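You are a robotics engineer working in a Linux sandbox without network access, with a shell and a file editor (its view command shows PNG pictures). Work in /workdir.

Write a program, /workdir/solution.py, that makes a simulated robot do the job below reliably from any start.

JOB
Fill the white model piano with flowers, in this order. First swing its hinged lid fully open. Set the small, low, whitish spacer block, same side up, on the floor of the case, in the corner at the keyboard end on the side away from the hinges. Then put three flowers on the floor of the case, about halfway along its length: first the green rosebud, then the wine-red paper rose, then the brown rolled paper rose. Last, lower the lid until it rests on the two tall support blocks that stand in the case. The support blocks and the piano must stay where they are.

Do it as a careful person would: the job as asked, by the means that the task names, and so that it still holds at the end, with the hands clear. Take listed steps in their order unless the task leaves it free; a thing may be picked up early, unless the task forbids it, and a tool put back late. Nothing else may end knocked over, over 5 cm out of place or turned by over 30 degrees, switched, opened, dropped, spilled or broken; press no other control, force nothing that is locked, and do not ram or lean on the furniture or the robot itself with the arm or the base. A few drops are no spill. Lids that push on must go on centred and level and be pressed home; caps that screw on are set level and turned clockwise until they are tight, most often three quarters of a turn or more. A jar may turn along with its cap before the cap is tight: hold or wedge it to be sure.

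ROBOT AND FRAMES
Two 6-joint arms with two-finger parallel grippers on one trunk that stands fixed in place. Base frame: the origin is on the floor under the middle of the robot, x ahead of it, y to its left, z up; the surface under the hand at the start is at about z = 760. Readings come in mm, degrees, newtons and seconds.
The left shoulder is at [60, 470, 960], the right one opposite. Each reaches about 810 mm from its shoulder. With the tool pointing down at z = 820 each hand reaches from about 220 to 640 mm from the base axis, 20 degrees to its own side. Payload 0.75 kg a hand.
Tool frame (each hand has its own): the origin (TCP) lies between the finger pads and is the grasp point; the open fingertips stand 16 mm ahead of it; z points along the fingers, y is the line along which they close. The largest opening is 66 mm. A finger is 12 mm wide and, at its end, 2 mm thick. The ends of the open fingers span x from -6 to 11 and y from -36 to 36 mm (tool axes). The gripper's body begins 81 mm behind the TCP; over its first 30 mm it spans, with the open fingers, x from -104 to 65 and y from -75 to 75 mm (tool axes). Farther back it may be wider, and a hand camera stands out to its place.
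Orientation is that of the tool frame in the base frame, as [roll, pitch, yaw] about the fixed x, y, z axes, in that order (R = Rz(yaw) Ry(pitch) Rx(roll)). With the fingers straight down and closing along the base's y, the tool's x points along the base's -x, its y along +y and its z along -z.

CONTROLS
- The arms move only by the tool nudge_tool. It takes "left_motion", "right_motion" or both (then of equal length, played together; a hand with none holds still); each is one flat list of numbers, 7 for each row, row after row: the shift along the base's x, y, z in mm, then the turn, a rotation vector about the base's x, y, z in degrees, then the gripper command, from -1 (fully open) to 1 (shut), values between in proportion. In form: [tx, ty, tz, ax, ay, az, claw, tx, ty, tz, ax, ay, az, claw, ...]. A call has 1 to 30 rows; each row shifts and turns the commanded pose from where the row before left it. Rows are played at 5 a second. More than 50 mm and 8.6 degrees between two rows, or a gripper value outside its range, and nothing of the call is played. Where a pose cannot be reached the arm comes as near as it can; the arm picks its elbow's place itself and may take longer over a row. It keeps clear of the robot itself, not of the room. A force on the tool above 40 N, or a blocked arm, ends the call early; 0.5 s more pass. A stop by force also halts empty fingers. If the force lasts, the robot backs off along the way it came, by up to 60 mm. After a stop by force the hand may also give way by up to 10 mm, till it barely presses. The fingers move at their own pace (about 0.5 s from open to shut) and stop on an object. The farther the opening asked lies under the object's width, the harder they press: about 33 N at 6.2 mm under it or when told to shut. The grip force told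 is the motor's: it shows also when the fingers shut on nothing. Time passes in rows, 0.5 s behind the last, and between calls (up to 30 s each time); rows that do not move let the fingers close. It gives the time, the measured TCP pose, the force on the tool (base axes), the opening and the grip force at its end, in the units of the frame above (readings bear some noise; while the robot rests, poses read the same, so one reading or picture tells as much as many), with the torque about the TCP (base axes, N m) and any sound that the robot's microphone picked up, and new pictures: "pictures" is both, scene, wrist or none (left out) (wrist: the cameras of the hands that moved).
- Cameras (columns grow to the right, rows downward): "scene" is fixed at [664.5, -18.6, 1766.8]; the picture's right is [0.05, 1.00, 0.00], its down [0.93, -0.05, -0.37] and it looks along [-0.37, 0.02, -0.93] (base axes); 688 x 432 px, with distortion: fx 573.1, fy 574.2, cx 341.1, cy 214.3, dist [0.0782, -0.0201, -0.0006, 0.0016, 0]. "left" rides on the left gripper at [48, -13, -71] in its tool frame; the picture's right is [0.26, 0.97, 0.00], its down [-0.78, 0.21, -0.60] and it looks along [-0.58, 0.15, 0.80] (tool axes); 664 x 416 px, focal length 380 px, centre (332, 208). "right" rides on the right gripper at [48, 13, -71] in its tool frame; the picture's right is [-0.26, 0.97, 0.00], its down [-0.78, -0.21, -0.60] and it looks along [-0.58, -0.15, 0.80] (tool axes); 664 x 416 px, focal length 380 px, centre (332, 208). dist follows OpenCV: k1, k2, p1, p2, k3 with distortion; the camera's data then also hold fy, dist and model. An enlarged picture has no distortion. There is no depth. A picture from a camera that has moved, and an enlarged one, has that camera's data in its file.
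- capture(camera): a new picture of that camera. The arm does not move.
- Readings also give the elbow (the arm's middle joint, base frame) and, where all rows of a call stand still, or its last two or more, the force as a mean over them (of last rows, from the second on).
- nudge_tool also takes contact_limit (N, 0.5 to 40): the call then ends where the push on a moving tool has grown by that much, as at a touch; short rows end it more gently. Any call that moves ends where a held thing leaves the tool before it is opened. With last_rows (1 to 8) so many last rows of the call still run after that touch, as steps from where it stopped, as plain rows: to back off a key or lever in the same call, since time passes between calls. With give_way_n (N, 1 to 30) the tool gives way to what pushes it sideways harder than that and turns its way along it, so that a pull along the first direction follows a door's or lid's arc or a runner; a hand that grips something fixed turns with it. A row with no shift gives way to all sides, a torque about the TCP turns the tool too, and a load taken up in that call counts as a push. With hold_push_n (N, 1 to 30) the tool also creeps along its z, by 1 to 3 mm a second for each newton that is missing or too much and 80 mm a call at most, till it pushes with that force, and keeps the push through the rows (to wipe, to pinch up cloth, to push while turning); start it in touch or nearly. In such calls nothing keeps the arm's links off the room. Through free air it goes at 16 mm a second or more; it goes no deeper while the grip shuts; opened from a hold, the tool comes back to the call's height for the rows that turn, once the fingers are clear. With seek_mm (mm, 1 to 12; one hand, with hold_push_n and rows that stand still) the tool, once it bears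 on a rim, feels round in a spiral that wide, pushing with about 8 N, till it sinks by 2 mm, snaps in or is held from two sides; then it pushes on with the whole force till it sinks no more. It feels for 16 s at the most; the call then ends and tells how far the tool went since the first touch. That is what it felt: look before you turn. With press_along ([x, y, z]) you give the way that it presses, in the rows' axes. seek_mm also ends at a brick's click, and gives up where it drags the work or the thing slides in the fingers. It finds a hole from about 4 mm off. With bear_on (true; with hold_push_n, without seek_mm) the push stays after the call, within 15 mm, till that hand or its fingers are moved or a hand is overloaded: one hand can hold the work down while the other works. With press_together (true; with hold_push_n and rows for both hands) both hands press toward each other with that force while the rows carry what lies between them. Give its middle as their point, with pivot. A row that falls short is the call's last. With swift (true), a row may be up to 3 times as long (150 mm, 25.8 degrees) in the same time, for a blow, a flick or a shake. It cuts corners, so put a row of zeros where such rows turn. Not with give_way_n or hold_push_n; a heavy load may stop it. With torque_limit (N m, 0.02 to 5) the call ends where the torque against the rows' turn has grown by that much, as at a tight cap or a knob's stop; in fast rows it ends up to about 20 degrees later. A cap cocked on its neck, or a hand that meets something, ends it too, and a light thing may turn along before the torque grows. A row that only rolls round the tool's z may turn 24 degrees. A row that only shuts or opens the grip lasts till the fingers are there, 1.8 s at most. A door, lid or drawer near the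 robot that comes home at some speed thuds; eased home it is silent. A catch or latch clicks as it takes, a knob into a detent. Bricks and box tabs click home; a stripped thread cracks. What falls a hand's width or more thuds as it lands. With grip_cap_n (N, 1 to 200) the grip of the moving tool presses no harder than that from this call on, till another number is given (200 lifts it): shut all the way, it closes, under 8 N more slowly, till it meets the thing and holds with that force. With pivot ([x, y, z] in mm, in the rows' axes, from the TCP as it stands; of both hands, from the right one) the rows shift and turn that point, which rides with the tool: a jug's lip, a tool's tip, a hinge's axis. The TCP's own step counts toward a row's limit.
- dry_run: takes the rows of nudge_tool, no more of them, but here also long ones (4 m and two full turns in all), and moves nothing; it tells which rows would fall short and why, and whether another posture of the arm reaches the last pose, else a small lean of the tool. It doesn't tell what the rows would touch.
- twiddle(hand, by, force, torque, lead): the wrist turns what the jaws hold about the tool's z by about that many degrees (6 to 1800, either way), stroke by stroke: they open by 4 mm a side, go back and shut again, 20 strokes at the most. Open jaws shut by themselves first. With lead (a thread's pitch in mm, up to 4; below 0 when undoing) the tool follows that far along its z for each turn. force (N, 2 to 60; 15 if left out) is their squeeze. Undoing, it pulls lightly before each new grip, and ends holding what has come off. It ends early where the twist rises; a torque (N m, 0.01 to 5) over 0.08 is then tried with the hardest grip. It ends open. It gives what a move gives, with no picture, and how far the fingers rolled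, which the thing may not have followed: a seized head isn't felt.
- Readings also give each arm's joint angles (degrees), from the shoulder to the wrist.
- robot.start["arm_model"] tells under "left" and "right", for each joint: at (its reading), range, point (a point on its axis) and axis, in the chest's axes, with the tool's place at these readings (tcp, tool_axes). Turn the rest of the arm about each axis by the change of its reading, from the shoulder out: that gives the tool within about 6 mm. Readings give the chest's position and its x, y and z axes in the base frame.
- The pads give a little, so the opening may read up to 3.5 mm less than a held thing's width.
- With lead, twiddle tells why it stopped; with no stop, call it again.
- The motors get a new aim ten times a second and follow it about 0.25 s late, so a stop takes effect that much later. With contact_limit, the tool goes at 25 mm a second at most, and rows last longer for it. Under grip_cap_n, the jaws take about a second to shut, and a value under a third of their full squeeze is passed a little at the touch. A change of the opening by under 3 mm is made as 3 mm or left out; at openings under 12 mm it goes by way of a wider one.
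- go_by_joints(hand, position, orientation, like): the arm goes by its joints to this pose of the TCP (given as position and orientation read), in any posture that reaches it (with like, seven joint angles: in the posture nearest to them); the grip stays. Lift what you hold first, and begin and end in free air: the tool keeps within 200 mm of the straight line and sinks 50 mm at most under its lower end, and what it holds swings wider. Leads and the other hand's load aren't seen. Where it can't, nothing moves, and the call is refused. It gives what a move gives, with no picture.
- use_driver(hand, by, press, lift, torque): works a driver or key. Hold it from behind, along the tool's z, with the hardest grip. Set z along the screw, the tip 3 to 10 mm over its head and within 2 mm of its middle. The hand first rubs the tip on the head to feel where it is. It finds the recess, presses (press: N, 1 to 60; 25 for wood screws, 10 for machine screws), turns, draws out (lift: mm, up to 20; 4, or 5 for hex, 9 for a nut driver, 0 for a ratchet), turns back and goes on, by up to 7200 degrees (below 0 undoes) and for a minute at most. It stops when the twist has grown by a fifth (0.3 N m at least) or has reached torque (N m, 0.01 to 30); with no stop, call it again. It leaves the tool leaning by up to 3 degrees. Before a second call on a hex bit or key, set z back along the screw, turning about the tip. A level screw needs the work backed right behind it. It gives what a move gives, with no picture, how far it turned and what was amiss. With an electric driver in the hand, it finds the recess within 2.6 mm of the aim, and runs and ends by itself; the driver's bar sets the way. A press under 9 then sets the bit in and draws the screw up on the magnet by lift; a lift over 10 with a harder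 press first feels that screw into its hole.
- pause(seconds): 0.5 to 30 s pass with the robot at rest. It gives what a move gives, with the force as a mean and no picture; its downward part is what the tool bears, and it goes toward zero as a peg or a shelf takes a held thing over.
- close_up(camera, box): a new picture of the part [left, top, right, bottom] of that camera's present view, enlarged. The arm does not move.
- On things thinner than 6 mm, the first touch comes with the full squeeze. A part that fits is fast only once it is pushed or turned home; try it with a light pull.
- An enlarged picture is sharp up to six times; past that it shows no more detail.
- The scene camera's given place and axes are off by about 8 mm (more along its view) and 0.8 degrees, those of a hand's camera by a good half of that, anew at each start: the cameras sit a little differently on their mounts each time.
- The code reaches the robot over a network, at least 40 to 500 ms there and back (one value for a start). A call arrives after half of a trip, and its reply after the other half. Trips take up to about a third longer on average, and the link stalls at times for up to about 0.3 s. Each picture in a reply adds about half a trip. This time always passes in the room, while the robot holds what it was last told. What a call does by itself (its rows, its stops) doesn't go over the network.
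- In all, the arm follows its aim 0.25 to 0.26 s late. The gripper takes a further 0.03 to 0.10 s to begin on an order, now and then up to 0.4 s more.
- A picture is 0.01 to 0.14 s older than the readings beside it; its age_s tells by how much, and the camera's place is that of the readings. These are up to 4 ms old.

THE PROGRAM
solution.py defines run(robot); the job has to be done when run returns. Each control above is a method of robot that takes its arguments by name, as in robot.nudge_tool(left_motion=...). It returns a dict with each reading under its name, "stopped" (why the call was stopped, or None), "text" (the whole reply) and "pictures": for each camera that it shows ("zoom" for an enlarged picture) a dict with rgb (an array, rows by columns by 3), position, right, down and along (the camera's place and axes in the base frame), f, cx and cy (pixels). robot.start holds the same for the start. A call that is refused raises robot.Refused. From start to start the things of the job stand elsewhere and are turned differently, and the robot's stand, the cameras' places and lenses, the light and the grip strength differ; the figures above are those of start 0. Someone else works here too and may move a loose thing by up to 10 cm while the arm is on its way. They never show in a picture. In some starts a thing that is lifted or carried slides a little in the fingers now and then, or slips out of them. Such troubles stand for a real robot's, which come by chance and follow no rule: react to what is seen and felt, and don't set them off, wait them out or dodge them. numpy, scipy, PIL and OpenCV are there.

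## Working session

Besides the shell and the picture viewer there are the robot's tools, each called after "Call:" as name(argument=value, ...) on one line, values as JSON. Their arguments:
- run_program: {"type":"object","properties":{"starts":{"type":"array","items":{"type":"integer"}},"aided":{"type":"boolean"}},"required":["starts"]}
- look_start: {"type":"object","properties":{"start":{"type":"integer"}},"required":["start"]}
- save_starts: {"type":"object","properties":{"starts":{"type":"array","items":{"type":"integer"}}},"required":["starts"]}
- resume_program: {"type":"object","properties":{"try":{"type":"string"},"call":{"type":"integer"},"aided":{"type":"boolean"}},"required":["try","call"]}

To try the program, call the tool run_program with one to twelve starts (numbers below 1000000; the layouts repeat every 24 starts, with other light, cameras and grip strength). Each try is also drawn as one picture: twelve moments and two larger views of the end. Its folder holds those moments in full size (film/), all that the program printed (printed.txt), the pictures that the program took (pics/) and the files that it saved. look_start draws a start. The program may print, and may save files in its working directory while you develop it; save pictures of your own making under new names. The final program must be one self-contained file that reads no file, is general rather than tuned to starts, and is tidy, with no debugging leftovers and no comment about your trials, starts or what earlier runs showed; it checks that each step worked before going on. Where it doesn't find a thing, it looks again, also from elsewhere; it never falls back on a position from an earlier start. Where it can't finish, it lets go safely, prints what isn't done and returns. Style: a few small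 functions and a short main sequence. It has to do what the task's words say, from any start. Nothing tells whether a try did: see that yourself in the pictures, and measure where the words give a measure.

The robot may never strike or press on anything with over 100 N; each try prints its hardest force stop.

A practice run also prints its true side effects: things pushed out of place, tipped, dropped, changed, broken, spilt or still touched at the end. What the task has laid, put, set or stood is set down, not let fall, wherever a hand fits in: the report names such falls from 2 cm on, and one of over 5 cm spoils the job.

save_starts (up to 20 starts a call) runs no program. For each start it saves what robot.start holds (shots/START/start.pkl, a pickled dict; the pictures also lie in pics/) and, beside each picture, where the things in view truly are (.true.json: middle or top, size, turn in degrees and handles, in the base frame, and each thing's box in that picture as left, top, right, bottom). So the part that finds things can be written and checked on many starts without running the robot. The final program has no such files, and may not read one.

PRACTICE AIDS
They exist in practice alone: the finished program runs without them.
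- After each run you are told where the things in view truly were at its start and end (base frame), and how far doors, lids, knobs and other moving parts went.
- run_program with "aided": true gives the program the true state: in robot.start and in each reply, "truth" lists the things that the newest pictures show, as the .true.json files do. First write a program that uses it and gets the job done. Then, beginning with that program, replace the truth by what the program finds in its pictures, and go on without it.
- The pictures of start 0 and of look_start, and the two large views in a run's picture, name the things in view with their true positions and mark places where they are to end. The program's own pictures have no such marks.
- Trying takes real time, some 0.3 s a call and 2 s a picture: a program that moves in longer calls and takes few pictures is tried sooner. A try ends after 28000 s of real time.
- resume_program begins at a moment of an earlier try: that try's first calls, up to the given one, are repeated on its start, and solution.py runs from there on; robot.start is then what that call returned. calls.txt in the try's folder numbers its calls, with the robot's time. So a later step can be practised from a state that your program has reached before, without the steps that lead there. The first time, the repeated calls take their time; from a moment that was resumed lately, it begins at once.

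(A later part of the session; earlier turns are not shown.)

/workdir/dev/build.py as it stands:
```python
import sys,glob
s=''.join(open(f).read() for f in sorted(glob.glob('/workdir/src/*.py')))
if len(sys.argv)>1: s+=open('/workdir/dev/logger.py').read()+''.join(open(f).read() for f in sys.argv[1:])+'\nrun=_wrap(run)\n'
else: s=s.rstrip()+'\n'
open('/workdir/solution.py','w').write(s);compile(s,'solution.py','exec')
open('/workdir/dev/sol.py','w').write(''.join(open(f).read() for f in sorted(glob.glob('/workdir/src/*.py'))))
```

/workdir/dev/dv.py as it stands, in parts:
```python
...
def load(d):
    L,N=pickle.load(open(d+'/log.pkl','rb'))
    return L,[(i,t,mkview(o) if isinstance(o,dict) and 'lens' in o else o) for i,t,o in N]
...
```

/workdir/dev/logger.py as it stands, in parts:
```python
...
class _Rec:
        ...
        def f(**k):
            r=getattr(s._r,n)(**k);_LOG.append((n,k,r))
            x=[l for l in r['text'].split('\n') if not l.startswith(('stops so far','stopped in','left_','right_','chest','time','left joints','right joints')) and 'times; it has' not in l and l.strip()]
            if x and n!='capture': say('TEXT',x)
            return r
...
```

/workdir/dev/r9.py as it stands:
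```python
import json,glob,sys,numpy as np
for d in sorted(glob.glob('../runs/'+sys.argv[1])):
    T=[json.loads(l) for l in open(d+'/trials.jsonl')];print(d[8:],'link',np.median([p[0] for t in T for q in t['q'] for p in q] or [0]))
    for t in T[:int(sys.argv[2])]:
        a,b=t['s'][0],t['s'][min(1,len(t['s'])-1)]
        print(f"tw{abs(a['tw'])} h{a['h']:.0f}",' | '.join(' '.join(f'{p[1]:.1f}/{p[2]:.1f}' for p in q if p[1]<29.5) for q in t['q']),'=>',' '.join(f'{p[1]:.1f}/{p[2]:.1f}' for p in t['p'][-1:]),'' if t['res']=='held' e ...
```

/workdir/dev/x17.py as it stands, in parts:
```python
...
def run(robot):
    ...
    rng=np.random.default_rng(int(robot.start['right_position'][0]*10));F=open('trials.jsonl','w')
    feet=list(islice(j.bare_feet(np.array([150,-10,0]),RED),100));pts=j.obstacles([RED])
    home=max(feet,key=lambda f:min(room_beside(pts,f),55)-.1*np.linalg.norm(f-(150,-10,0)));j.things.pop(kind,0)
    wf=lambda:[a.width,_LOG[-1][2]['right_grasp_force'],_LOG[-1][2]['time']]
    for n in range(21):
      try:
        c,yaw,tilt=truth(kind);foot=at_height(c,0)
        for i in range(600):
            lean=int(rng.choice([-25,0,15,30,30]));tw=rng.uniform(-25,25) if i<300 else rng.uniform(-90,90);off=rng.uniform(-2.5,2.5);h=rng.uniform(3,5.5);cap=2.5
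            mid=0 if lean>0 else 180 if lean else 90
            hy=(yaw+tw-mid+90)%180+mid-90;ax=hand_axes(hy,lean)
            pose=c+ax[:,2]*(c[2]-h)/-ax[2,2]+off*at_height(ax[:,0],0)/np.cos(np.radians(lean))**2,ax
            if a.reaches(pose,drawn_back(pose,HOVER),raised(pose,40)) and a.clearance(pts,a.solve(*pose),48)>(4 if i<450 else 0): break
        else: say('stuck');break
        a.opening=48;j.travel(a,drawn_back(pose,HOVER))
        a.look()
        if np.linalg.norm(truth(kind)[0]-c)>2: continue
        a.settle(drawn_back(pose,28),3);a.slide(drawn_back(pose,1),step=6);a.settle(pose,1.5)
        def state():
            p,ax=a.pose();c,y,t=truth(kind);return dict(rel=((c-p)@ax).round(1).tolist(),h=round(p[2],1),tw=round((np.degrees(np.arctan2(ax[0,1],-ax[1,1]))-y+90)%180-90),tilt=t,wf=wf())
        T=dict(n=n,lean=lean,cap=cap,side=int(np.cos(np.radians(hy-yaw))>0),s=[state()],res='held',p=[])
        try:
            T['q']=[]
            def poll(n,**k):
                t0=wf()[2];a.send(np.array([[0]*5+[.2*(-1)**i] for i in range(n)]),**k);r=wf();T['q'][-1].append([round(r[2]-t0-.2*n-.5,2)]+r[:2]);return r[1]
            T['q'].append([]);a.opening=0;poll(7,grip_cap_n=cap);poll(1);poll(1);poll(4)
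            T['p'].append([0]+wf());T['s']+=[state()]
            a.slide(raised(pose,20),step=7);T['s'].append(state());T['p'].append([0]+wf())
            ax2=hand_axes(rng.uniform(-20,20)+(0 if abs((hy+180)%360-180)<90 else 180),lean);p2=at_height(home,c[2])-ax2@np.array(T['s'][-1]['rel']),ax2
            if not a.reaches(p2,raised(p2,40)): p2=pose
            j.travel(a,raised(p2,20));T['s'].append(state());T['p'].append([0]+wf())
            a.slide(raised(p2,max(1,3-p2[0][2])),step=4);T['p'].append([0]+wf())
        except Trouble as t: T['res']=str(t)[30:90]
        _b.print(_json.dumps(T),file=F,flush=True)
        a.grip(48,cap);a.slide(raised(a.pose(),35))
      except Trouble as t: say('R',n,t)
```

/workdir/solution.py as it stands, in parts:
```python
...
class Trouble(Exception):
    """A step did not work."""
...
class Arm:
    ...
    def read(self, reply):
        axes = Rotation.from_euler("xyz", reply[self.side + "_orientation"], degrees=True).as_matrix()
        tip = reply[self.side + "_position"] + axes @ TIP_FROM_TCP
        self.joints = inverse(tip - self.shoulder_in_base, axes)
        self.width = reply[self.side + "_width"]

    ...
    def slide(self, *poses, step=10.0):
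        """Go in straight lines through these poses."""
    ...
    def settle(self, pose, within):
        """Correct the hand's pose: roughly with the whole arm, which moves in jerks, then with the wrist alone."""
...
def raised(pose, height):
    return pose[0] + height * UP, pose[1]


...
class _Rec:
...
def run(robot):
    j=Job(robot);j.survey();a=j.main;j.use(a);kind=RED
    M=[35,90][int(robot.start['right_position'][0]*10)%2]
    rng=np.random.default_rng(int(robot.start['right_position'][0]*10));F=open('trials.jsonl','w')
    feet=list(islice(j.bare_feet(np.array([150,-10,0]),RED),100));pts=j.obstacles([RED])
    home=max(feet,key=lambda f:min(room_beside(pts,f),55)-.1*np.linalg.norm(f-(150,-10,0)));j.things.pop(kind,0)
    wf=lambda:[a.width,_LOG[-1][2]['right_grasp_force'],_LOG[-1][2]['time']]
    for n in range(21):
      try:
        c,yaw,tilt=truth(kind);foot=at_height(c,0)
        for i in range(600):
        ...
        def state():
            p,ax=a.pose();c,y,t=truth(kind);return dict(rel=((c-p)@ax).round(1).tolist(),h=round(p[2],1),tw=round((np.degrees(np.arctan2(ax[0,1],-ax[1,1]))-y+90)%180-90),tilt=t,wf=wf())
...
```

Call:
run_program(starts=[53,29,28], aided=true)

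```text
start 53: the program ran to its end; ended at 649 s after 314 calls; force stops 0; side effects: rose wine broken; picture: runs/042_start53/film.png
truly, at the start (base frame, mm): piano lid middle [534.0, -33.0, 873.0], turned to 11.9 degrees (shut 12.0, open 96.0); low spacer block middle [485.0, -165.0, 768.0], turned 101.0 degrees; piano case front corner top [450.0, -32.0, 835.0], turned -135.0 degrees; green rosebud middle [368.0, -47.0, 773.0], turned 15.0 degrees; piano case top [549.0, -22.0, 835.0], turned -135.0 degrees; wine-red paper rose middle [441.0, -124.0, 774.0], turned 103.0 degrees; rolled paper rose middle [578.0, 168.0, 768.0], turned 41.0 degrees; tall support block middle [566.0, -88.0, 853.0], turned -135.0 degrees; model piano middle [523.0, -42.0, 808.0], turned -135.0 degrees
truly, at the end (base frame, mm): piano lid middle [534.0, -33.0, 873.0], turned to 11.9 degrees (shut 12.0, open 96.0); low spacer block middle [485.0, -165.0, 768.0], turned 101.0 degrees; piano case front corner top [450.0, -32.0, 835.0], turned -135.0 degrees; green rosebud middle [368.0, -47.0, 773.0], turned 15.0 degrees; piano case top [549.0, -22.0, 835.0], turned -135.0 degrees; wine-red paper rose middle [411.0, -128.0, 774.0], turned 143.0 degrees; rolled paper rose middle [578.0, 168.0, 768.0], turned 41.0 degrees; tall support block middle [480.0, -3.0, 853.0], turned -135.0 degrees; model piano middle [523.0, -42.0, 808.0], turned -135.0 degrees; tall support block middle [566.0, -88.0, 853.0], turned -135.0 degrees; sanding block middle [566.0, -325.0, 775.0], turned -45.0 degrees; wooden craft stick middle [718.0, -74.0, 761.0], turned -49.0 degrees; large wooden heart middle [777.0, -225.0, 761.0], turned -130.0 degrees; art brush middle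 [717.0, -372.0, 765.0], turned -45.0 degrees; art brush middle [737.0, -352.0, 765.0], turned -45.0 degrees; art brush middle [757.0, -332.0, 765.0], turned -45.0 degrees
truly, parts that move: piano lid turns from 12 (shut) to 96 (open) degrees: 11.9 at the start, 11.9 to 11.9 on the way, 11.9 at the end

start 29: the program ran to its end; ended at 700 s after 324 calls; force stops 0; side effects: rose wine broken; picture: runs/042_start29/film.png
truly, at the start (base frame, mm): piano lid middle [534.0, -33.0, 873.0], turned to 11.9 degrees (shut 12.0, open 96.0); low spacer block middle [485.0, -165.0, 768.0], turned 101.0 degrees; piano case front corner top [450.0, -32.0, 835.0], turned -135.0 degrees; green rosebud middle [368.0, -47.0, 773.0], turned 15.0 degrees; piano case top [549.0, -22.0, 835.0], turned -135.0 degrees; wine-red paper rose middle [441.0, -124.0, 774.0], turned 103.0 degrees; rolled paper rose middle [578.0, 168.0, 768.0], turned 41.0 degrees; tall support block middle [480.0, -3.0, 853.0], turned -135.0 degrees; tall support block middle [566.0, -88.0, 853.0], turned -135.0 degrees; model piano middle [523.0, -42.0, 808.0], turned -135.0 degrees
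truly, at the end (base frame, mm): piano lid middle [534.0, -33.0, 873.0], turned to 11.9 degrees (shut 12.0, open 96.0); low spacer block middle [485.0, -165.0, 768.0], turned 101.0 degrees; piano case front corner top [450.0, -32.0, 835.0], turned -135.0 degrees; green rosebud middle [368.0, -47.0, 773.0], turned 15.0 degrees; piano case top [549.0, -22.0, 835.0], turned -135.0 degrees; wine-red paper rose middle [406.0, -133.0, 774.0], turned 145.0 degrees; rolled paper rose middle [578.0, 168.0, 768.0], turned 41.0 degrees; tall support block middle [480.0, -3.0, 853.0], turned -135.0 degrees; model piano middle [523.0, -42.0, 808.0], turned -135.0 degrees; tall support block middle [566.0, -88.0, 853.0], turned -135.0 degrees; sanding block middle [566.0, -325.0, 775.0], turned -45.0 degrees; wooden craft stick middle [718.0, -74.0, 761.0], turned -49.0 degrees; large wooden heart middle [777.0, -225.0, 761.0], turned -130.0 degrees; art brush middle [717.0, -372.0, 765.0], turned -45.0 degrees; art brush middle [737.0, -352.0, 765.0], turned -45.0 degrees; art brush middle [757.0, -332.0, 765.0], turned -45.0 degrees
truly, parts that move: piano lid turns from 12 (shut) to 96 (open) degrees: 11.9 at the start, 11.9 to 11.9 on the way, 11.9 at the end

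start 28: the program ran to its end; ended at 627 s after 324 calls; force stops 0; side effects: rose wine broken; picture: runs/042_start28/film.png
truly, at the start (base frame, mm): piano lid middle [499.0, -68.0, 873.0], turned to 11.9 degrees (shut 12.0, open 96.0); low spacer block middle [452.0, -214.0, 768.0], turned -113.0 degrees; green rosebud middle [337.0, -132.0, 773.0], turned 62.0 degrees; piano case top [513.0, -57.0, 835.0], turned -135.0 degrees; wine-red paper rose middle [417.0, -167.0, 774.0], turned 135.0 degrees; rolled paper rose middle [591.0, 191.0, 768.0], turned -53.0 degrees; tall support block middle [445.0, -38.0, 853.0], turned -135.0 degrees; tall support block middle [530.0, -124.0, 853.0], turned -135.0 degrees; model piano middle [488.0, -78.0, 808.0], turned -135.0 degrees; sanding block middle [530.0, -361.0, 775.0], turned -45.0 degrees
truly, at the end (base frame, mm): piano lid middle [499.0, -68.0, 873.0], turned to 11.9 degrees (shut 12.0, open 96.0); low spacer block middle [452.0, -214.0, 768.0], turned -113.0 degrees; green rosebud middle [337.0, -132.0, 773.0], turned 62.0 degrees; piano case top [513.0, -57.0, 835.0], turned -135.0 degrees; wine-red paper rose middle [411.0, -130.0, 774.0], turned 146.0 degrees; rolled paper rose middle [591.0, 191.0, 768.0], turned -53.0 degrees; model piano middle [488.0, -78.0, 808.0], turned -135.0 degrees; tall support block middle [445.0, -38.0, 853.0], turned -135.0 degrees; sanding block middle [530.0, -361.0, 775.0], turned -45.0 degrees; wooden craft stick middle [682.0, -110.0, 761.0], turned -49.0 degrees; glass mixing mat middle [800.0, 3.0, 762.0], turned -135.0 degrees; pen cap middle [851.0, -201.0, 765.0], turned 135.0 degrees
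truly, parts that move: piano lid turns from 12 (shut) to 96 (open) degrees: 11.9 at the start, 11.9 to 11.9 on the way, 11.9 at the end
```

```bash
cd /workdir/dev; python3 r9.py '042*' 21 | cut -c1-100
```

```text
042_start28 link 0.2
tw53 h4 26.9/2.3 22.6/1.6 22.7/2.1 22.7/2.1 => 22.7/2.1 
tw21 h7 24.3/4.1 18.1/1.2 18.6/3.3 18.6/2.7 => 18.6/2.8 
tw24 h5 26.2/1.7 21.0/2.7 21.1/2.9 21.1/3.3 => 21.1/3.4 
tw25 h5 25.8/7.5 21.8/1.5 21.8/2.4 21.8/1.6 => 21.8/1.4 
tw23 h8 23.4/1.7 16.6/8.3 13.1/4.4 13.0/3.4 => 13.1/3.8 
tw23 h4 25.4/8.8 21.8/1.9 21.9/2.3 21.9/2.4 => 21.9/1.5 
tw23 h6 21.1/6.2 19.4/3.2 19.5/2.9 19.5/3.1 => 19.5/3.1 
tw24 h7 24.8/4.2 20.3/0.1 17.1/2.7 17.6/4.0 => 17.6/3.8 
tw22 h4 22.2/7.7 17.6/3.0 17.9/3.8 17.9/4.2 => 17.9/4.1 
tw16 h5 22.2/6.1 17.6/8.0 16.6/4.1 16.6/3.6 => 16.6/3.9 
tw18 h4 23.8/4.0 19.7/0.7 17.0/2.4 17.6/3.6 => 17.6/4.6 
tw16 h5 23.4/2.3 18.2/10.7 17.9/3.3 17.9/2.8 => 17.9/3.1 
tw23 h6 22.6/6.5 16.6/9.5 16.3/4.1 16.5/4.2 => 16.5/4.0 
tw17 h6 21.9/4.6 17.3/0.9 16.6/3.7 16.6/3.5 => 16.6/3.7 
tw25 h7 21.8/3.1 16.6/10.0 15.8/3.8 15.8/3.7 => 15.8/3.9 
tw10 h7 21.4/4.6 17.3/9.7 17.1/2.0 17.1/2.7 => 17.1/3.1 
tw8 h5 21.4/1.9 17.3/9.8 17.0/3.4 17.0/3.6 => 17.0/3.4 
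tw24 h3 17.4/1.4 17.8/2.5 17.8/2.7 17.8/2.1 => 17.8/3.0 
tw18 h5 21.0/0.8 17.0/11.3 17.0/4.2 17.0/3.7 => 17.0/4.4 
tw7 h6 21.6/4.6 17.0/7.2 16.2/3.5 16.2/3.2 => 16.2/3.0 
tw12 h5 22.4/7.0 17.8/11.7 16.5/3.7 16.5/4.2 => 16.6/4.0 
042_start29 link 0.4
tw0 h7 26.9/3.3 22.8/2.3 22.8/2.0 22.8/1.3 => 19.2/2.3 
tw20 h5 24.8/3.6 21.0/2.2 21.0/3.0 21.0/3.1 => 21.0/2.5 
tw19 h4 26.2/1.6 19.6/8.8 19.9/2.9 19.9/3.3 => 19.9/2.8 
tw13 h6 24.1/3.7 18.9/1.0 18.9/3.2 18.9/3.0 => 18.9/3.4 
tw16 h6 24.8/4.6 19.2/0.5 18.5/3.8 18.5/4.5 => 18.5/3.8 
tw23 h4 24.5/3.1 17.1/7.1 17.1/3.7 17.1/3.9 => 17.1/4.3 
tw21 h6 21.0/3.0 15.4/9.1 15.0/4.0 15.0/4.4 => 15.0/3.5 
tw13 h5 21.3/3.2 19.6/0.5 16.4/2.9 16.4/2.7 => 16.4/2.7 
tw23 h4 22.4/4.0 16.4/2.0 17.1/3.3 17.1/3.6 => 17.1/2.8 
tw9 h7 18.2/6.0 16.8/2.1 16.8/1.6 16.8/1.4 => 16.8/1.4 
tw23 h5 22.0/5.7 16.4/10.2 16.4/3.3 16.4/3.5 => 16.4/3.1 
tw23 h6 22.0/6.7 17.1/8.2 15.7/3.9 15.7/4.6 => 15.7/4.2 
tw12 h5 22.0/7.2 15.7/7.5 15.4/4.1 15.4/3.3 => 15.4/4.4 
tw22 h6 19.2/8.0 15.7/1.9 16.1/3.5 16.1/3.5 => 16.1/3.3 
tw14 h6 21.3/0.1 15.7/9.9 15.7/2.8 15.7/2.6 => 15.7/2.5 
tw22 h5 20.6/2.6 15.7/1.7 16.1/2.6 16.1/2.6 => 16.1/2.4 
tw13 h6 21.3/3.1 15.7/0.6 16.1/3.2 16.1/3.3 => 16.1/3.2 
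tw14 h6 21.0/4.3 15.4/10.0 15.4/4.1 15.4/4.4 => 15.4/4.5 
tw16 h6 20.6/3.1 18.2/1.5 18.2/1.0 18.2/1.4 => 18.2/1.0 
tw16 h6 20.3/0.4 15.0/1.9 15.4/2.6 15.4/3.3 => 15.4/3.1 
tw24 h4 19.9/4.9 15.0/2.2 15.7/4.3 15.7/3.7 => 15.7/3.6 
042_start53 link 0.3
tw2 h7 25.0/1.9 19.2/12.1 18.5/3.3 18.5/3.7 => 18.5/3.2 
tw13 h4 24.4/2.6 20.0/1.5 20.3/2.8 20.3/2.7 => 20.3/2.4 
tw16 h6 24.7/3.8 20.3/2.0 19.8/3.2 19.8/3.3 => 19.8/3.2 
tw24 h6 24.2/4.2 17.9/10.1 16.9/4.3 16.9/4.5 => 16.9/4.2 
tw11 h4 24.7/1.9 17.4/8.8 18.2/4.3 18.2/3.8 => 18.2/3.7 
tw23 h6 22.1/5.5 20.3/0.9 20.3/1.3 20.3/0.8 => 20.3/1.0 
tw4 h3 24.2/1.9 20.3/1.2 20.3/1.9 20.3/2.0 => 20.3/2.1 
tw22 h5 24.2/2.7 18.7/2.6 18.7/3.2 18.7/3.3 => 18.7/3.0 
tw18 h6 22.4/4.4 18.7/1.2 17.9/3.2 17.9/3.1 => 17.9/2.8 
tw9 h4 23.4/1.4 17.2/10.7 17.4/3.5 17.4/3.7 => 17.4/4.2 
tw22 h6 24.2/1.1 17.7/3.3 18.2/3.5 18.2/4.1 => 18.2/3.9 
tw19 h7 24.2/8.4 19.8/1.7 19.5/2.7 19.5/2.0 => 19.5/1.9 
tw19 h6 23.9/1.7 20.3/1.8 20.3/1.6 20.3/1.9 => 20.3/1.7 
tw24 h6 22.6/7.8 20.0/1.0 20.0/1.3 20.0/1.1 => 20.0/1.1 
tw24 h5 23.7/1.4 18.2/2.3 18.5/3.4 18.7/3.4 => 18.5/3.0 
tw23 h6 23.1/2.3 19.8/1.1 19.8/1.8 19.8/2.2 => 19.8/1.8 
tw24 h7 21.8/5.1 17.2/3.2 17.4/2.9 17.4/3.6 => 17.4/3.1 
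tw13 h5 20.0/8.5 17.2/3.1 17.4/4.2 17.4/3.9 => 17.4/3.8 
tw17 h5 22.9/7.0 18.5/2.1 18.5/2.2 18.5/2.3 => 18.5/2.8 
tw13 h5 22.6/6.3 16.9/3.9 17.2/4.5 17.2/4.3 => 17.2/4.2 
tw12 h5 21.3/1.4 19.5/1.7 19.5/2.1 19.5/2.2 => 19.5/1.2 
```

```bash
cd /workdir/dev; python3 - <<'E'
import cv2,glob,numpy as np
out=[]
for d,idx in (('039_start29',[3,4,5,6]),('042_start29',[3,4,5,6]),('039_start66',[3,4,5,6])):
    P=sorted(glob.glob('../runs/'+d+'/pics/*right.png'))
    for i in idx:
        im=cv2.imread(P[i+1]);f=im.astype(float)
        m=cv2.GaussianBlur(((f[...,2]-f[...,1])/(f[...,2]+20)),(0,0),12);m[:60]=0;y,x=np.unravel_index(m.argmax(),m.shape)
        out.append(cv2.resize(cv2.getRectSubPix(im,(170,170),(float(x),float(y))),None,fx=1.8,fy=1.8))
cv2.imwrite('../view/a.png',np.vstack([np.hstack(out[i:i+4]) for i in (0,4,8)]))
E
```

```text
(no output)
```

View /workdir/view/a.png

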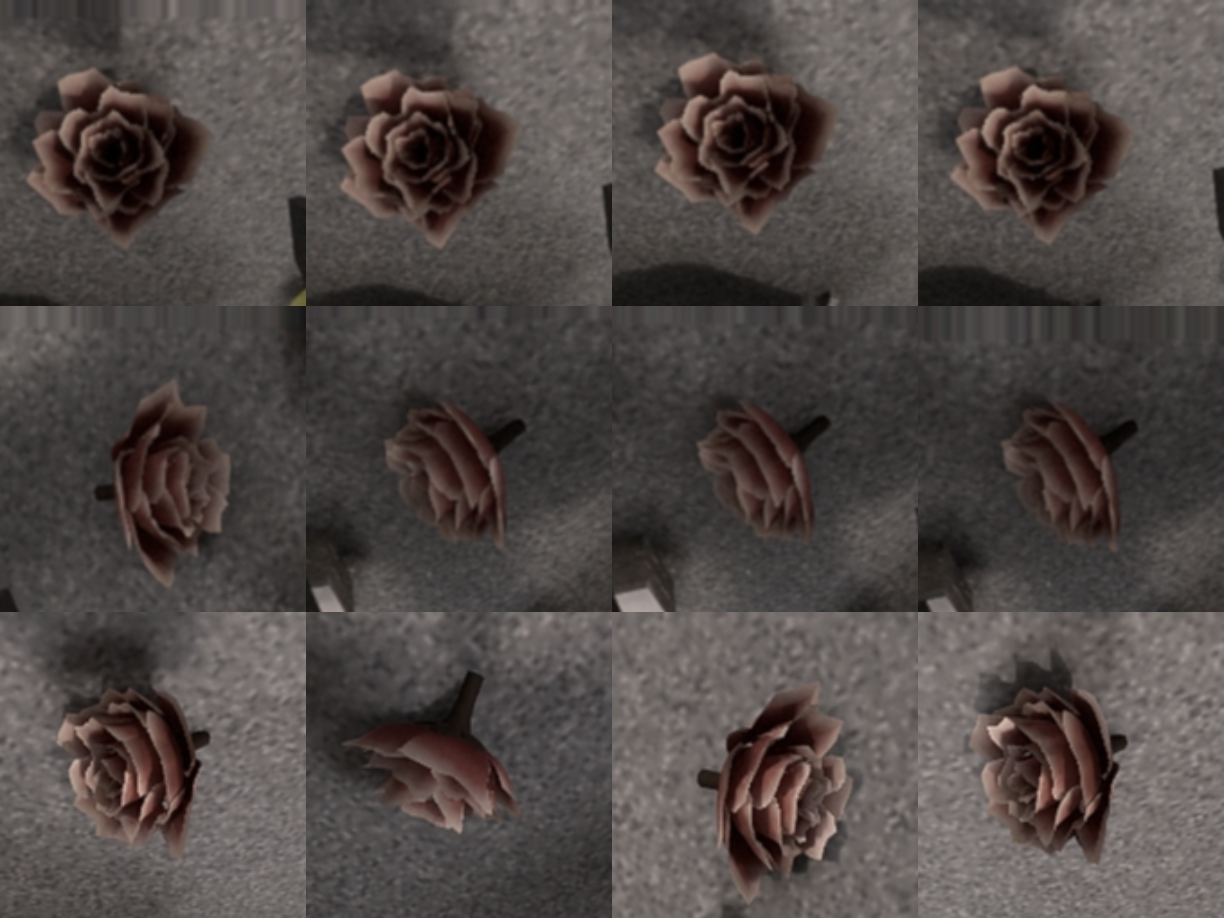

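```bash
cd /workdir/dev; python3 - <<'E'
s=open('x17.py').read()
i=s.index("            T['q'].append([]);a.opening=0");j=s.index("            T['p']",i)
s=s[:i]+"""            T['q'].append([])
            if cradle:
                a.opening=T['w1']=round(rng.uniform(36,38),1);T['m']='C';poll(4,grip_cap_n=200);poll(1)
            else:
                a.opening=32;poll(5,grip_cap_n=200);nn=int(rng.choice([5,6]));det=int(rng.choice([0,0,1]));a.opening=T['w1']=24.5;T['m']=f'n{nn}d{det}'
                ops=[0]*nn+[30]*det+[a.opening]*(1+det)
                r=robot.nudge_tool(right_motion=[v for i,o in enumerate(ops) for v in [0]*5+[.2*(-1)**i,1-2*o/66]],grip_cap_n=7.5);a.read(r);T['q'].append([[0]+wf()[:2]]);T['m']+='S'*bool(r['stopped'])
                poll(1);poll(2);poll(4)
"""+s[j:]
s=s.replace("tw=rng.uniform(-25,25) if i<300 else rng.uniform(-90,90)","cradle=n%3==2 and i<100 or i>400;tw=90+rng.uniform(-10,10) if cradle else rng.uniform(-25,25)*(1+(i>300))").replace("h=rng.uniform(3,5.5)","h=rng.uniform(2,4.5)")
open('x18.py','w').write(s)
open('r10.py','w').write('''import json,glob,sys,numpy as np
for d in sorted(glob.glob('../runs/'+sys.argv[1])):
    T=[json.loads(l) for l in open(d+'/trials.jsonl')];print(d[8:])
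    for t in T:
        a=t['s'][0];z=t['s'][-1]
        print(t.get('m'),t.get('w1') if t.get('m')=='C' else '',f"tw{abs(a['tw'])} h{a['h']:.0f}",' '.join(f'{p[1]:.1f}/{p[2]:.1f}' for p in t['q'][-1]),'slip',*[round(np.linalg.norm(np.subtract(s['rel'],a['rel']))) for s in t['s'][2:]],'' if t['res']=='held' else 'STOP')
''')
E
cd ..; python3 dev/build.py dev/x18.py;python3 -c "import ast;ast.parse(open('solution.py').read())"
```

```text
(no output)
```

Call:
run_program(starts=[53,29,41], aided=true)

```text
start 53: the program ran to its end; ended at 687 s after 314 calls; force stops 0; side effects: rose wine broken; picture: runs/043_start53/film.png
truly, at the start (base frame, mm): piano lid middle [534.0, -33.0, 873.0], turned to 11.9 degrees (shut 12.0, open 96.0); low spacer block middle [485.0, -165.0, 768.0], turned 101.0 degrees; piano case front corner top [450.0, -32.0, 835.0], turned -135.0 degrees; green rosebud middle [368.0, -47.0, 773.0], turned 15.0 degrees; piano case top [549.0, -22.0, 835.0], turned -135.0 degrees; wine-red paper rose middle [441.0, -124.0, 774.0], turned 103.0 degrees; rolled paper rose middle [578.0, 168.0, 768.0], turned 41.0 degrees; tall support block middle [566.0, -88.0, 853.0], turned -135.0 degrees; model piano middle [523.0, -42.0, 808.0], turned -135.0 degrees
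truly, at the end (base frame, mm): piano lid middle [534.0, -33.0, 873.0], turned to 11.9 degrees (shut 12.0, open 96.0); low spacer block middle [485.0, -165.0, 768.0], turned 101.0 degrees; green rosebud middle [368.0, -47.0, 773.0], turned 15.0 degrees; piano case top [549.0, -22.0, 835.0], turned -135.0 degrees; wine-red paper rose middle [439.0, -130.0, 774.0], turned 98.0 degrees; rolled paper rose middle [578.0, 168.0, 768.0], turned 41.0 degrees; model piano middle [523.0, -42.0, 808.0], turned -135.0 degrees; sanding block middle [566.0, -325.0, 775.0], turned -45.0 degrees; wooden craft stick middle [718.0, -74.0, 761.0], turned -49.0 degrees; large wooden heart middle [777.0, -225.0, 761.0], turned -130.0 degrees; art brush middle [717.0, -372.0, 765.0], turned -45.0 degrees; art brush middle [737.0, -352.0, 765.0], turned -45.0 degrees; art brush middle [757.0, -332.0, 765.0], turned -45.0 degrees; sponge middle [682.0, -449.0, 776.0]; glass mixing mat middle [835.0, 39.0, 762.0], turned -135.0 degrees; pen cap middle [887.0, -165.0, 765.0], turned 135.0 degrees
truly, parts that move: piano lid turns from 12 (shut) to 96 (open) degrees: 11.9 at the start, 11.9 to 11.9 on the way, 11.9 at the end

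start 29: the program ran to its end; ended at 704 s after 311 calls; force stops 0; side effects: rose wine broken; picture: runs/043_start29/film.png
truly, at the start (base frame, mm): piano lid middle [534.0, -33.0, 873.0], turned to 11.9 degrees (shut 12.0, open 96.0); low spacer block middle [485.0, -165.0, 768.0], turned 101.0 degrees; piano case front corner top [450.0, -32.0, 835.0], turned -135.0 degrees; green rosebud middle [368.0, -47.0, 773.0], turned 15.0 degrees; piano case top [549.0, -22.0, 835.0], turned -135.0 degrees; wine-red paper rose middle [441.0, -124.0, 774.0], turned 103.0 degrees; rolled paper rose middle [578.0, 168.0, 768.0], turned 41.0 degrees; tall support block middle [480.0, -3.0, 853.0], turned -135.0 degrees; tall support block middle [566.0, -88.0, 853.0], turned -135.0 degrees; model piano middle [523.0, -42.0, 808.0], turned -135.0 degrees
truly, at the end (base frame, mm): piano lid middle [534.0, -33.0, 873.0], turned to 11.9 degrees (shut 12.0, open 96.0); low spacer block middle [485.0, -165.0, 768.0], turned 101.0 degrees; green rosebud middle [368.0, -47.0, 773.0], turned 15.0 degrees; piano case top [549.0, -22.0, 835.0], turned -135.0 degrees; wine-red paper rose middle [406.0, -138.0, 774.0], turned -32.0 degrees; rolled paper rose middle [578.0, 168.0, 768.0], turned 41.0 degrees; tall support block middle [480.0, -3.0, 853.0], turned -135.0 degrees; model piano middle [523.0, -42.0, 808.0], turned -135.0 degrees; sanding block middle [566.0, -325.0, 775.0], turned -45.0 degrees; wooden craft stick middle [718.0, -74.0, 761.0], turned -49.0 degrees; large wooden heart middle [777.0, -225.0, 761.0], turned -130.0 degrees; art brush middle [717.0, -372.0, 765.0], turned -45.0 degrees; art brush middle [737.0, -352.0, 765.0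], turned -45.0 degrees; art brush middle [757.0, -332.0, 765.0], turned -45.0 degrees; sponge middle [682.0, -449.0, 776.0]
truly, parts that move: piano lid turns from 12 (shut) to 96 (open) degrees: 11.9 at the start, 11.7 to 11.9 on the way, 11.9 at the end

start 41: the program ran to its end; ended at 625 s after 312 calls; force stops 0; side effects: rose wine broken; picture: runs/043_start41/film.png
truly, at the start (base frame, mm): piano lid middle [499.0, -68.0, 873.0], turned to 11.9 degrees (shut 12.0, open 96.0); low spacer block middle [454.0, -206.0, 768.0], turned 153.0 degrees; piano case front corner top [415.0, -68.0, 835.0], turned -135.0 degrees; green rosebud middle [351.0, -127.0, 773.0], turned -127.0 degrees; piano case top [513.0, -57.0, 835.0], turned -135.0 degrees; wine-red paper rose middle [402.0, -163.0, 774.0], turned 76.0 degrees; rolled paper rose middle [438.0, 85.0, 768.0], turned -179.0 degrees; tall support block middle [530.0, -124.0, 853.0], turned -135.0 degrees; model piano middle [488.0, -78.0, 808.0], turned -135.0 degrees
truly, at the end (base frame, mm): piano lid middle [499.0, -68.0, 873.0], turned to 11.9 degrees (shut 12.0, open 96.0); low spacer block middle [454.0, -206.0, 768.0], turned 153.0 degrees; piano case front corner top [415.0, -68.0, 835.0], turned -135.0 degrees; green rosebud middle [351.0, -127.0, 773.0], turned -127.0 degrees; piano case top [513.0, -57.0, 835.0], turned -135.0 degrees; wine-red paper rose middle [398.0, -158.0, 774.0], turned 73.0 degrees; rolled paper rose middle [438.0, 85.0, 768.0], turned -179.0 degrees; model piano middle [488.0, -78.0, 808.0], turned -135.0 degrees; sanding block middle [530.0, -361.0, 775.0], turned -45.0 degrees; wooden craft stick middle [682.0, -110.0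, 761.0], turned -49.0 degrees; large wooden heart middle [741.0, -261.0, 761.0], turned -130.0 degrees; art brush middle [682.0, -407.0, 765.0], turned -45.0 degrees; art brush middle [701.0, -387.0, 765.0], turned -45.0 degrees; art brush middle [721.0, -368.0, 765.0], turned -45.0 degrees; sponge middle [647.0, -484.0, 776.0]; glass mixing mat middle [800.0, 3.0, 762.0], turned -135.0 degrees
truly, parts that move: piano lid turns from 12 (shut) to 96 (open) degrees: 11.9 at the start, 11.9 to 11.9 on the way, 11.9 at the end
```

```bash
cd /workdir/dev; python3 r10.py '043*' | cut -c1-100
```

```text
043_start29
n5d1S  tw1 h5 24.1/0.8 24.1/0.2 24.1/0.8 24.1/0.7 slip 3 4 
n6d1  tw19 h6 24.1/3.1 slip STOP
C 36.8 tw85 h5 36.8/0.4 36.8/0.7 slip 1 1 
n6d0  tw16 h6 24.1/0.0 24.1/0.0 24.1/0.0 24.1/0.1 slip 17 18 
n6d0  tw0 h4 26.2/0.1 24.1/0.0 24.1/0.4 24.1/0.5 slip 4 4 
C 36.1 tw82 h5 36.0/3.0 36.4/0.0 slip 36 60 
n5d1  tw24 h5 24.5/0.0 24.5/0.9 24.5/0.7 24.5/0.4 slip 2 1 
n6d0  tw20 h4 24.1/0.7 23.8/0.9 23.8/1.2 23.8/0.4 slip 4 2 
C 37.2 tw88 h4 37.1/0.6 37.1/0.9 slip 2 26 
n5d1S  tw11 h4 23.8/1.2 23.8/0.9 23.8/0.5 23.8/1.2 slip 1 1 
n5d0  tw10 h5 25.2/5.0 24.5/0.0 24.5/0.4 24.5/0.5 slip 18 20 
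C 37.3 tw89 h4 37.4/0.0 37.4/0.0 slip 1 1 
n6d0  tw11 h3 24.1/0.2 24.1/0.0 24.1/0.0 24.1/0.0 slip 17 20 
n5d1  tw11 h6 24.8/0.1 24.8/0.4 24.8/0.6 24.8/0.3 slip 15 36 
C 36.1 tw83 h3 36.0/0.4 36.0/0.6 slip 1 1 
n5d1  tw1 h6 24.1/0.6 24.1/0.4 24.1/0.5 24.1/0.4 slip 1 1 
n6d0  tw23 h6 24.8/0.3 24.8/0.3 24.8/0.7 24.8/0.5 slip 2 2 
C 36.2 tw87 h4  slip STOP
n6d0  tw5 h4 24.5/0.7 24.5/0.7 24.5/1.0 24.5/0.0 slip 2 2 
n6d0  tw23 h4 24.8/0.5 24.8/0.7 24.8/0.5 24.8/0.1 slip 3 2 
C 37.6 tw80 h4 37.8/0.4 37.8/0.3 slip 1 1 
043_start41
n6d0  tw22 h5 23.1/2.2 23.1/2.0 23.1/2.0 23.1/2.1 slip 1 1 
n5d0  tw22 h4 24.1/6.1 24.8/0.2 24.8/0.7 24.8/0.7 slip 1 1 
C 37.5 tw87 h4 37.7/0.1 37.7/0.1 slip 18 19 
n6d0  tw19 h6 24.5/0.4 24.5/1.1 24.5/0.6 24.5/0.2 slip 1 2 
n6d0  tw16 h5 24.1/1.1 24.1/0.3 24.1/0.4 24.1/0.5 slip 1 1 
C 36.5 tw88 h3 36.4/0.4 36.4/0.0 slip 1 1 
n6d0  tw18 h4 24.1/0.2 24.1/0.2 24.1/0.1 24.1/0.4 slip 1 1 
n5d0  tw18 h5 25.5/0.1 25.5/0.0 25.5/0.1 25.5/0.1 slip 18 18 
C 37.6 tw82 h5 37.7/0.1 37.7/0.1 slip 2 1 
n6d1  tw16 h4 24.8/0.1 24.8/0.0 24.8/0.1 24.8/0.0 slip 19 19 
n6d1  tw24 h5 23.8/1.2 23.5/0.8 23.5/0.7 23.5/0.4 slip 1 1 
C 36.9 tw88 h3 36.7/0.4 36.7/0.2 slip 1 2 
n6d1S  tw21 h4 23.8/1.0 23.8/0.4 23.8/0.7 23.8/0.4 slip 2 2 
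n6d1  tw20 h3 25.8/0.1 25.8/0.1 25.8/0.0 25.8/0.1 slip 19 18 
C 37.3 tw89 h4 37.4/0.4 37.4/0.8 slip 2 2 
n6d1  tw25 h5 25.8/0.0 25.8/0.0 25.8/0.0 25.8/0.0 slip 21 19 
n6d0  tw23 h4 22.4/23.2 24.5/0.6 24.5/0.2 24.5/0.1 slip 1 1 
C 37.1 tw86 h3 37.7/0.0 37.7/0.0 slip 1 1 
n5d1  tw23 h5 23.8/0.8 23.8/0.1 23.8/0.8 23.8/0.8 slip 1 1 
n6d0  tw22 h4 24.5/0.0 24.5/0.2 24.5/0.0 24.5/0.0 slip 19 56 
C 37.4 tw81 h4 37.7/0.0 37.7/0.1 slip 17 20 
043_start53
n6d0  tw2 h4 23.9/13.6 24.7/0.7 24.7/0.5 24.7/1.1 slip 2 2 
n6d0  tw15 h3 23.9/1.1 23.9/1.2 23.9/1.5 23.9/1.0 slip 0 1 
C 36.1 tw86 h4  slip STOP
n6d0  tw21 h4 24.2/0.0 24.2/0.0 24.2/0.1 24.2/0.1 slip 19 22 
n5d0  tw23 h3 25.5/8.5 24.4/3.0 24.7/0.6 24.7/0.5 slip 3 2 
C 37.1 tw84 h3 36.9/0.7 36.9/0.5 slip 0 1 
n6d0  tw7 h4 25.0/8.4 24.2/0.2 24.2/0.6 24.2/0.9 slip 1 0 
n6d0  tw14 h5 25.2/0.0 25.2/0.2 25.5/0.3 25.5/0.0 slip 16 17 
C 37.5 tw90 h4 37.7/0.5 37.7/0.7 slip 0 1 
n6d0  tw18 h6 24.4/0.1 24.4/0.1 24.4/0.1 24.4/0.0 slip 15 51 
n5d1  tw7 h5 23.9/0.7 23.7/0.0 23.7/0.3 23.7/0.6 slip 2 2 
C 37.8 tw82 h5 37.7/0.2 37.7/0.2 slip 16 20 
n6d0  tw2 h5 24.4/0.8 24.4/0.8 24.4/0.0 24.4/0.2 slip 1 1 
n5d1  tw6 h6 25.7/0.0 25.7/0.0 25.7/0.1 25.7/0.2 slip 18 19 
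C 37.9 tw88 h4 37.7/0.1 37.7/0.1 slip 1 1 
n6d0  tw14 h4 22.9/0.8 22.9/0.5 22.9/0.7 22.9/1.0 slip 1 1 
n5d0  tw1 h4 23.7/0.8 23.7/0.2 23.7/0.2 23.7/0.6 slip 4 4 
C 37.9 tw83 h3 37.7/0.1 37.7/0.5 slip 1 1 
n5d0  tw17 h4 25.5/0.1 25.5/0.1 25.5/0.1 25.5/0.1 slip 18 53 
n6d1  tw20 h4 24.4/0.6 24.4/0.3 24.4/0.6 24.4/0.9 slip 1 1 
C 37.5 tw89 h6 37.4/0.5 37.4/0.5 slip 2 2 
```

```bash
cd /workdir/dev; python3 - <<'E'
import pickle,glob
key={}
for st in (29,53,28,66,42,41,61):
    L=pickle.load(open(f'../runs/039_start{st}/log.pkl','rb'))[0];key[st]=int(L[0][2]['right_position'][0]*10)
print(key)
s=open('x18.py').read()
i=s.index("            T['q'].append([])\n");j=s.index("            ax2=",i)
s=s[:i]+"""            T['q'].append([]);W=38.2 if cradle else 27.5+10*np.sin(np.radians(tw))**2;T['m']='C' if cradle else 'S'
            def rows(ops):
                r=robot.nudge_tool(right_motion=[v for i,o in enumerate(ops) for v in [0]*5+[.1*(-1)**(i+len(T['q'][-1])),1-2*o/66]],grip_cap_n=200);a.read(r);a.opening=ops[-1]
                T['q'][-1].append([int(bool(r['stopped']))]+wf()[:2]);return r['right_grasp_force']+bool(r['stopped'])
            rows([W+4]*3);T['q'][-1].pop()
            for op in np.arange(W,W-12,-.6):
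                if max(rows([op+4,op+4,op]),rows([op]))>.35:
                    rows([op]*4);a.slide(raised(pose,15),step=5);st=state()
                    if np.linalg.norm(np.subtract(st['rel'],T['s'][0]['rel']))<9: T['s']+=[st,st];break
                    T['q'][-1].append([2,0,0]);a.slide(pose,step=5);a.settle(pose,1.5)
            else: raise Trouble('x'*30+'none')
"""+s[j:]
s=s.replace("cradle=n%3==2 and i<100 or i>400;tw=90+rng.uniform(-10,10)",f"cradle=(int(robot.start['right_position'][0]*10) in {[key[29],key[42]]}) and i<200;tw=90+rng.uniform(-12,12)").replace("h=rng.uniform(2,4.5)","h=rng.uniform(3,6)")
open('x19.py','w').write(s)
open('r11.py','w').write('''import json,glob,sys,numpy as np
for d in sorted(glob.glob('../runs/'+sys.argv[1])):
    T=[json.loads(l) for l in open(d+'/trials.jsonl')];print(d[8:])
    for t in T:
        a=t['s'][0];q=t['q'][-1];k=next((i for i,p in enumerate(q) if p[2]>.35 or p[0]),len(q)-1)
        print(t.get('m'),f"{a['tw']} h{a['h']:.0f}",' '.join('X' if p[0]==2 else (f'{p[1]:.1f}/' if i==0 or abs(p[1]-q[k+i-1][1])>.1 else '')+f'{p[2]:.1f}'+'!'*p[0] for i,p in enumerate(q[k:])),'|',*[round(np.linalg.norm(np.subtract(s['rel'],a['rel']))) for s in t['s'][2:]],'' if t['res']=='held' else 'STOP')
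''')
E
cd ..; python3 dev/build.py dev/x19.py;python3 -c "import ast;ast.parse(open('solution.py').read())"
```

```text
{29: 2703, 53: 2681, 28: 3095, 66: 3064, 42: 3051, 41: 2598, 61: 3014}
```

Call:
run_program(starts=[53,29,28,42], aided=true)

```text
start 53: the program ran to its end; ended at 845 s after 461 calls; force stops 0; side effects: none; picture: runs/044_start53/film.png
truly, at the start (base frame, mm): piano lid middle [534.0, -33.0, 873.0], turned to 11.9 degrees (shut 12.0, open 96.0); low spacer block middle [485.0, -165.0, 768.0], turned 101.0 degrees; piano case front corner top [450.0, -32.0, 835.0], turned -135.0 degrees; green rosebud middle [368.0, -47.0, 773.0], turned 15.0 degrees; piano case top [549.0, -22.0, 835.0], turned -135.0 degrees; wine-red paper rose middle [441.0, -124.0, 774.0], turned 103.0 degrees; rolled paper rose middle [578.0, 168.0, 768.0], turned 41.0 degrees; tall support block middle [566.0, -88.0, 853.0], turned -135.0 degrees; model piano middle [523.0, -42.0, 808.0], turned -135.0 degrees
truly, at the end (base frame, mm): piano lid middle [534.0, -33.0, 873.0], turned to 11.9 degrees (shut 12.0, open 96.0); low spacer block middle [485.0, -165.0, 768.0], turned 101.0 degrees; piano case front corner top [450.0, -32.0, 835.0], turned -135.0 degrees; green rosebud middle [368.0, -47.0, 773.0], turned 15.0 degrees; piano case top [549.0, -22.0, 835.0], turned -135.0 degrees; wine-red paper rose middle [401.0, -129.0, 774.0], turned 142.0 degrees; rolled paper rose middle [578.0, 168.0, 768.0], turned 41.0 degrees; tall support block middle [480.0, -3.0, 853.0], turned -135.0 degrees; model piano middle [523.0, -42.0, 808.0], turned -135.0 degrees; sanding block middle [566.0, -325.0, 775.0], turned -45.0 degrees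; wooden craft stick middle [718.0, -74.0, 761.0], turned -49.0 degrees; large wooden heart middle [777.0, -225.0, 761.0], turned -130.0 degrees; art brush middle [717.0, -372.0, 765.0], turned -45.0 degrees; art brush middle [737.0, -352.0, 765.0], turned -45.0 degrees; art brush middle [757.0, -332.0, 765.0], turned -45.0 degrees; sponge middle [682.0, -449.0, 776.0]
truly, parts that move: piano lid turns from 12 (shut) to 96 (open) degrees: 11.9 at the start, 11.9 to 11.9 on the way, 11.9 at the end

start 29: the program ran to its end; ended at 1169 s after 647 calls; force stops 0; side effects: none; picture: runs/044_start29/film.png
truly, at the start (base frame, mm): piano lid middle [534.0, -33.0, 873.0], turned to 11.9 degrees (shut 12.0, open 96.0); low spacer block middle [485.0, -165.0, 768.0], turned 101.0 degrees; piano case front corner top [450.0, -32.0, 835.0], turned -135.0 degrees; green rosebud middle [368.0, -47.0, 773.0], turned 15.0 degrees; piano case top [549.0, -22.0, 835.0], turned -135.0 degrees; wine-red paper rose middle [441.0, -124.0, 774.0], turned 103.0 degrees; rolled paper rose middle [578.0, 168.0, 768.0], turned 41.0 degrees; tall support block middle [480.0, -3.0, 853.0], turned -135.0 degrees; tall support block middle [566.0, -88.0, 853.0], turned -135.0 degrees; model piano middle [523.0, -42.0, 808.0], turned -135.0 degrees
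truly, at the end (base frame, mm): piano lid middle [534.0, -33.0, 873.0], turned to 11.9 degrees (shut 12.0, open 96.0); low spacer block middle [485.0, -165.0, 768.0], turned 101.0 degrees; piano case front corner top [450.0, -32.0, 835.0], turned -135.0 degrees; green rosebud middle [368.0, -47.0, 773.0], turned 15.0 degrees; piano case top [549.0, -22.0, 835.0], turned -135.0 degrees; wine-red paper rose middle [407.0, -137.0, 774.0], turned -148.0 degrees; rolled paper rose middle [578.0, 168.0, 768.0], turned 41.0 degrees; tall support block middle [480.0, -3.0, 853.0], turned -135.0 degrees; model piano middle [523.0, -42.0, 808.0], turned -135.0 degrees; sanding block middle [566.0, -325.0, 775.0], turned -45.0 degrees; wooden craft stick middle [718.0, -74.0, 761.0], turned -49.0 degrees; large wooden heart middle [777.0, -225.0, 761.0], turned -130.0 degrees; art brush middle [717.0, -372.0, 765.0], turned -45.0 degrees; art brush middle [737.0, -352.0, 765.0], turned -45.0 degrees; art brush middle [757.0, -332.0, 765.0], turned -45.0 degrees; sponge middle [682.0, -449.0, 776.0]
truly, parts that move: piano lid turns from 12 (shut) to 96 (open) degrees: 11.9 at the start, 11.9 to 11.9 on the way, 11.9 at the end

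start 28: the program ran to its end; ended at 785 s after 468 calls; force stops 0; side effects: none; picture: runs/044_start28/film.png
truly, at the start (base frame, mm): piano lid middle [499.0, -68.0, 873.0], turned to 11.9 degrees (shut 12.0, open 96.0); low spacer block middle [452.0, -214.0, 768.0], turned -113.0 degrees; green rosebud middle [337.0, -132.0, 773.0], turned 62.0 degrees; piano case top [513.0, -57.0, 835.0], turned -135.0 degrees; wine-red paper rose middle [417.0, -167.0, 774.0], turned 135.0 degrees; rolled paper rose middle [591.0, 191.0, 768.0], turned -53.0 degrees; tall support block middle [445.0, -38.0, 853.0], turned -135.0 degrees; tall support block middle [530.0, -124.0, 853.0], turned -135.0 degrees; model piano middle [488.0, -78.0, 808.0], turned -135.0 degrees; sanding block middle [530.0, -361.0, 775.0], turned -45.0 degrees
truly, at the end (base frame, mm): piano lid middle [499.0, -68.0, 873.0], turned to 11.9 degrees (shut 12.0, open 96.0); low spacer block middle [452.0, -214.0, 768.0], turned -113.0 degrees; piano case front corner top [415.0, -68.0, 835.0], turned -135.0 degrees; green rosebud middle [337.0, -132.0, 773.0], turned 62.0 degrees; piano case top [513.0, -57.0, 835.0], turned -135.0 degrees; wine-red paper rose middle [408.0, -158.0, 774.0], turned 144.0 degrees; rolled paper rose middle [591.0, 191.0, 768.0], turned -53.0 degrees; model piano middle [488.0, -78.0, 808.0], turned -135.0 degrees; tall support block middle [445.0, -38.0, 853.0], turned -135.0 degrees; sanding block middle [530.0, -361.0, 775.0], turned -45.0 degrees; wooden craft stick middle [682.0, -110.0, 761.0], turned -49.0 degrees; glass mixing mat middle [800.0, 3.0, 762.0], turned -135.0 degrees; pen cap middle [851.0, -201.0, 765.0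], turned 135.0 degrees
truly, parts that move: piano lid turns from 12 (shut) to 96 (open) degrees: 11.9 at the start, 11.9 to 11.9 on the way, 11.9 at the end

start 42: the program ran to its end; ended at 982 s after 631 calls; force stops 0; side effects: none; picture: runs/044_start42/film.png
truly, at the start (base frame, mm): piano lid middle [499.0, -68.0, 873.0], turned to 11.9 degrees (shut 12.0, open 96.0); low spacer block middle [444.0, -185.0, 768.0], turned 27.0 degrees; green rosebud middle [311.0, -24.0, 773.0], turned -125.0 degrees; piano case top [513.0, -57.0, 835.0], turned -135.0 degrees; wine-red paper rose middle [359.0, -154.0, 774.0], turned 131.0 degrees; rolled paper rose middle [503.0, 159.0, 768.0], turned -149.0 degrees; tall support block middle [445.0, -38.0, 853.0], turned -135.0 degrees; tall support block middle [530.0, -124.0, 853.0], turned -135.0 degrees; model piano middle [488.0, -78.0, 808.0], turned -135.0 degrees
truly, at the end (base frame, mm): piano lid middle [499.0, -68.0, 873.0], turned to 11.9 degrees (shut 12.0, open 96.0); low spacer block middle [444.0, -185.0, 768.0], turned 27.0 degrees; green rosebud middle [311.0, -24.0, 773.0], turned -125.0 degrees; piano case top [513.0, -57.0, 835.0], turned -135.0 degrees; wine-red paper rose middle [360.0, -193.0, 774.0], turned -147.0 degrees; rolled paper rose middle [503.0, 159.0, 768.0], turned -149.0 degrees; tall support block middle [445.0, -38.0, 853.0], turned -135.0 degrees; model piano middle [488.0, -78.0, 808.0], turned -135.0 degrees; sanding block middle [530.0, -361.0, 775.0], turned -45.0 degrees; wooden craft stick middle [682.0, -109.0, 761.0], turned -49.0 degrees; large wooden heart middle [741.0, -261.0, 761.0], turned -130.0 degrees; art brush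 middle [682.0, -407.0, 765.0], turned -45.0 degrees; art brush middle [702.0, -387.0, 765.0], turned -45.0 degrees; sponge middle [647.0, -484.0, 776.0]; art brush middle [721.0, -368.0, 765.0], turned -45.0 degrees
truly, parts that move: piano lid turns from 12 (shut) to 96 (open) degrees: 11.9 at the start, 11.9 to 11.9 on the way, 11.9 at the end
```

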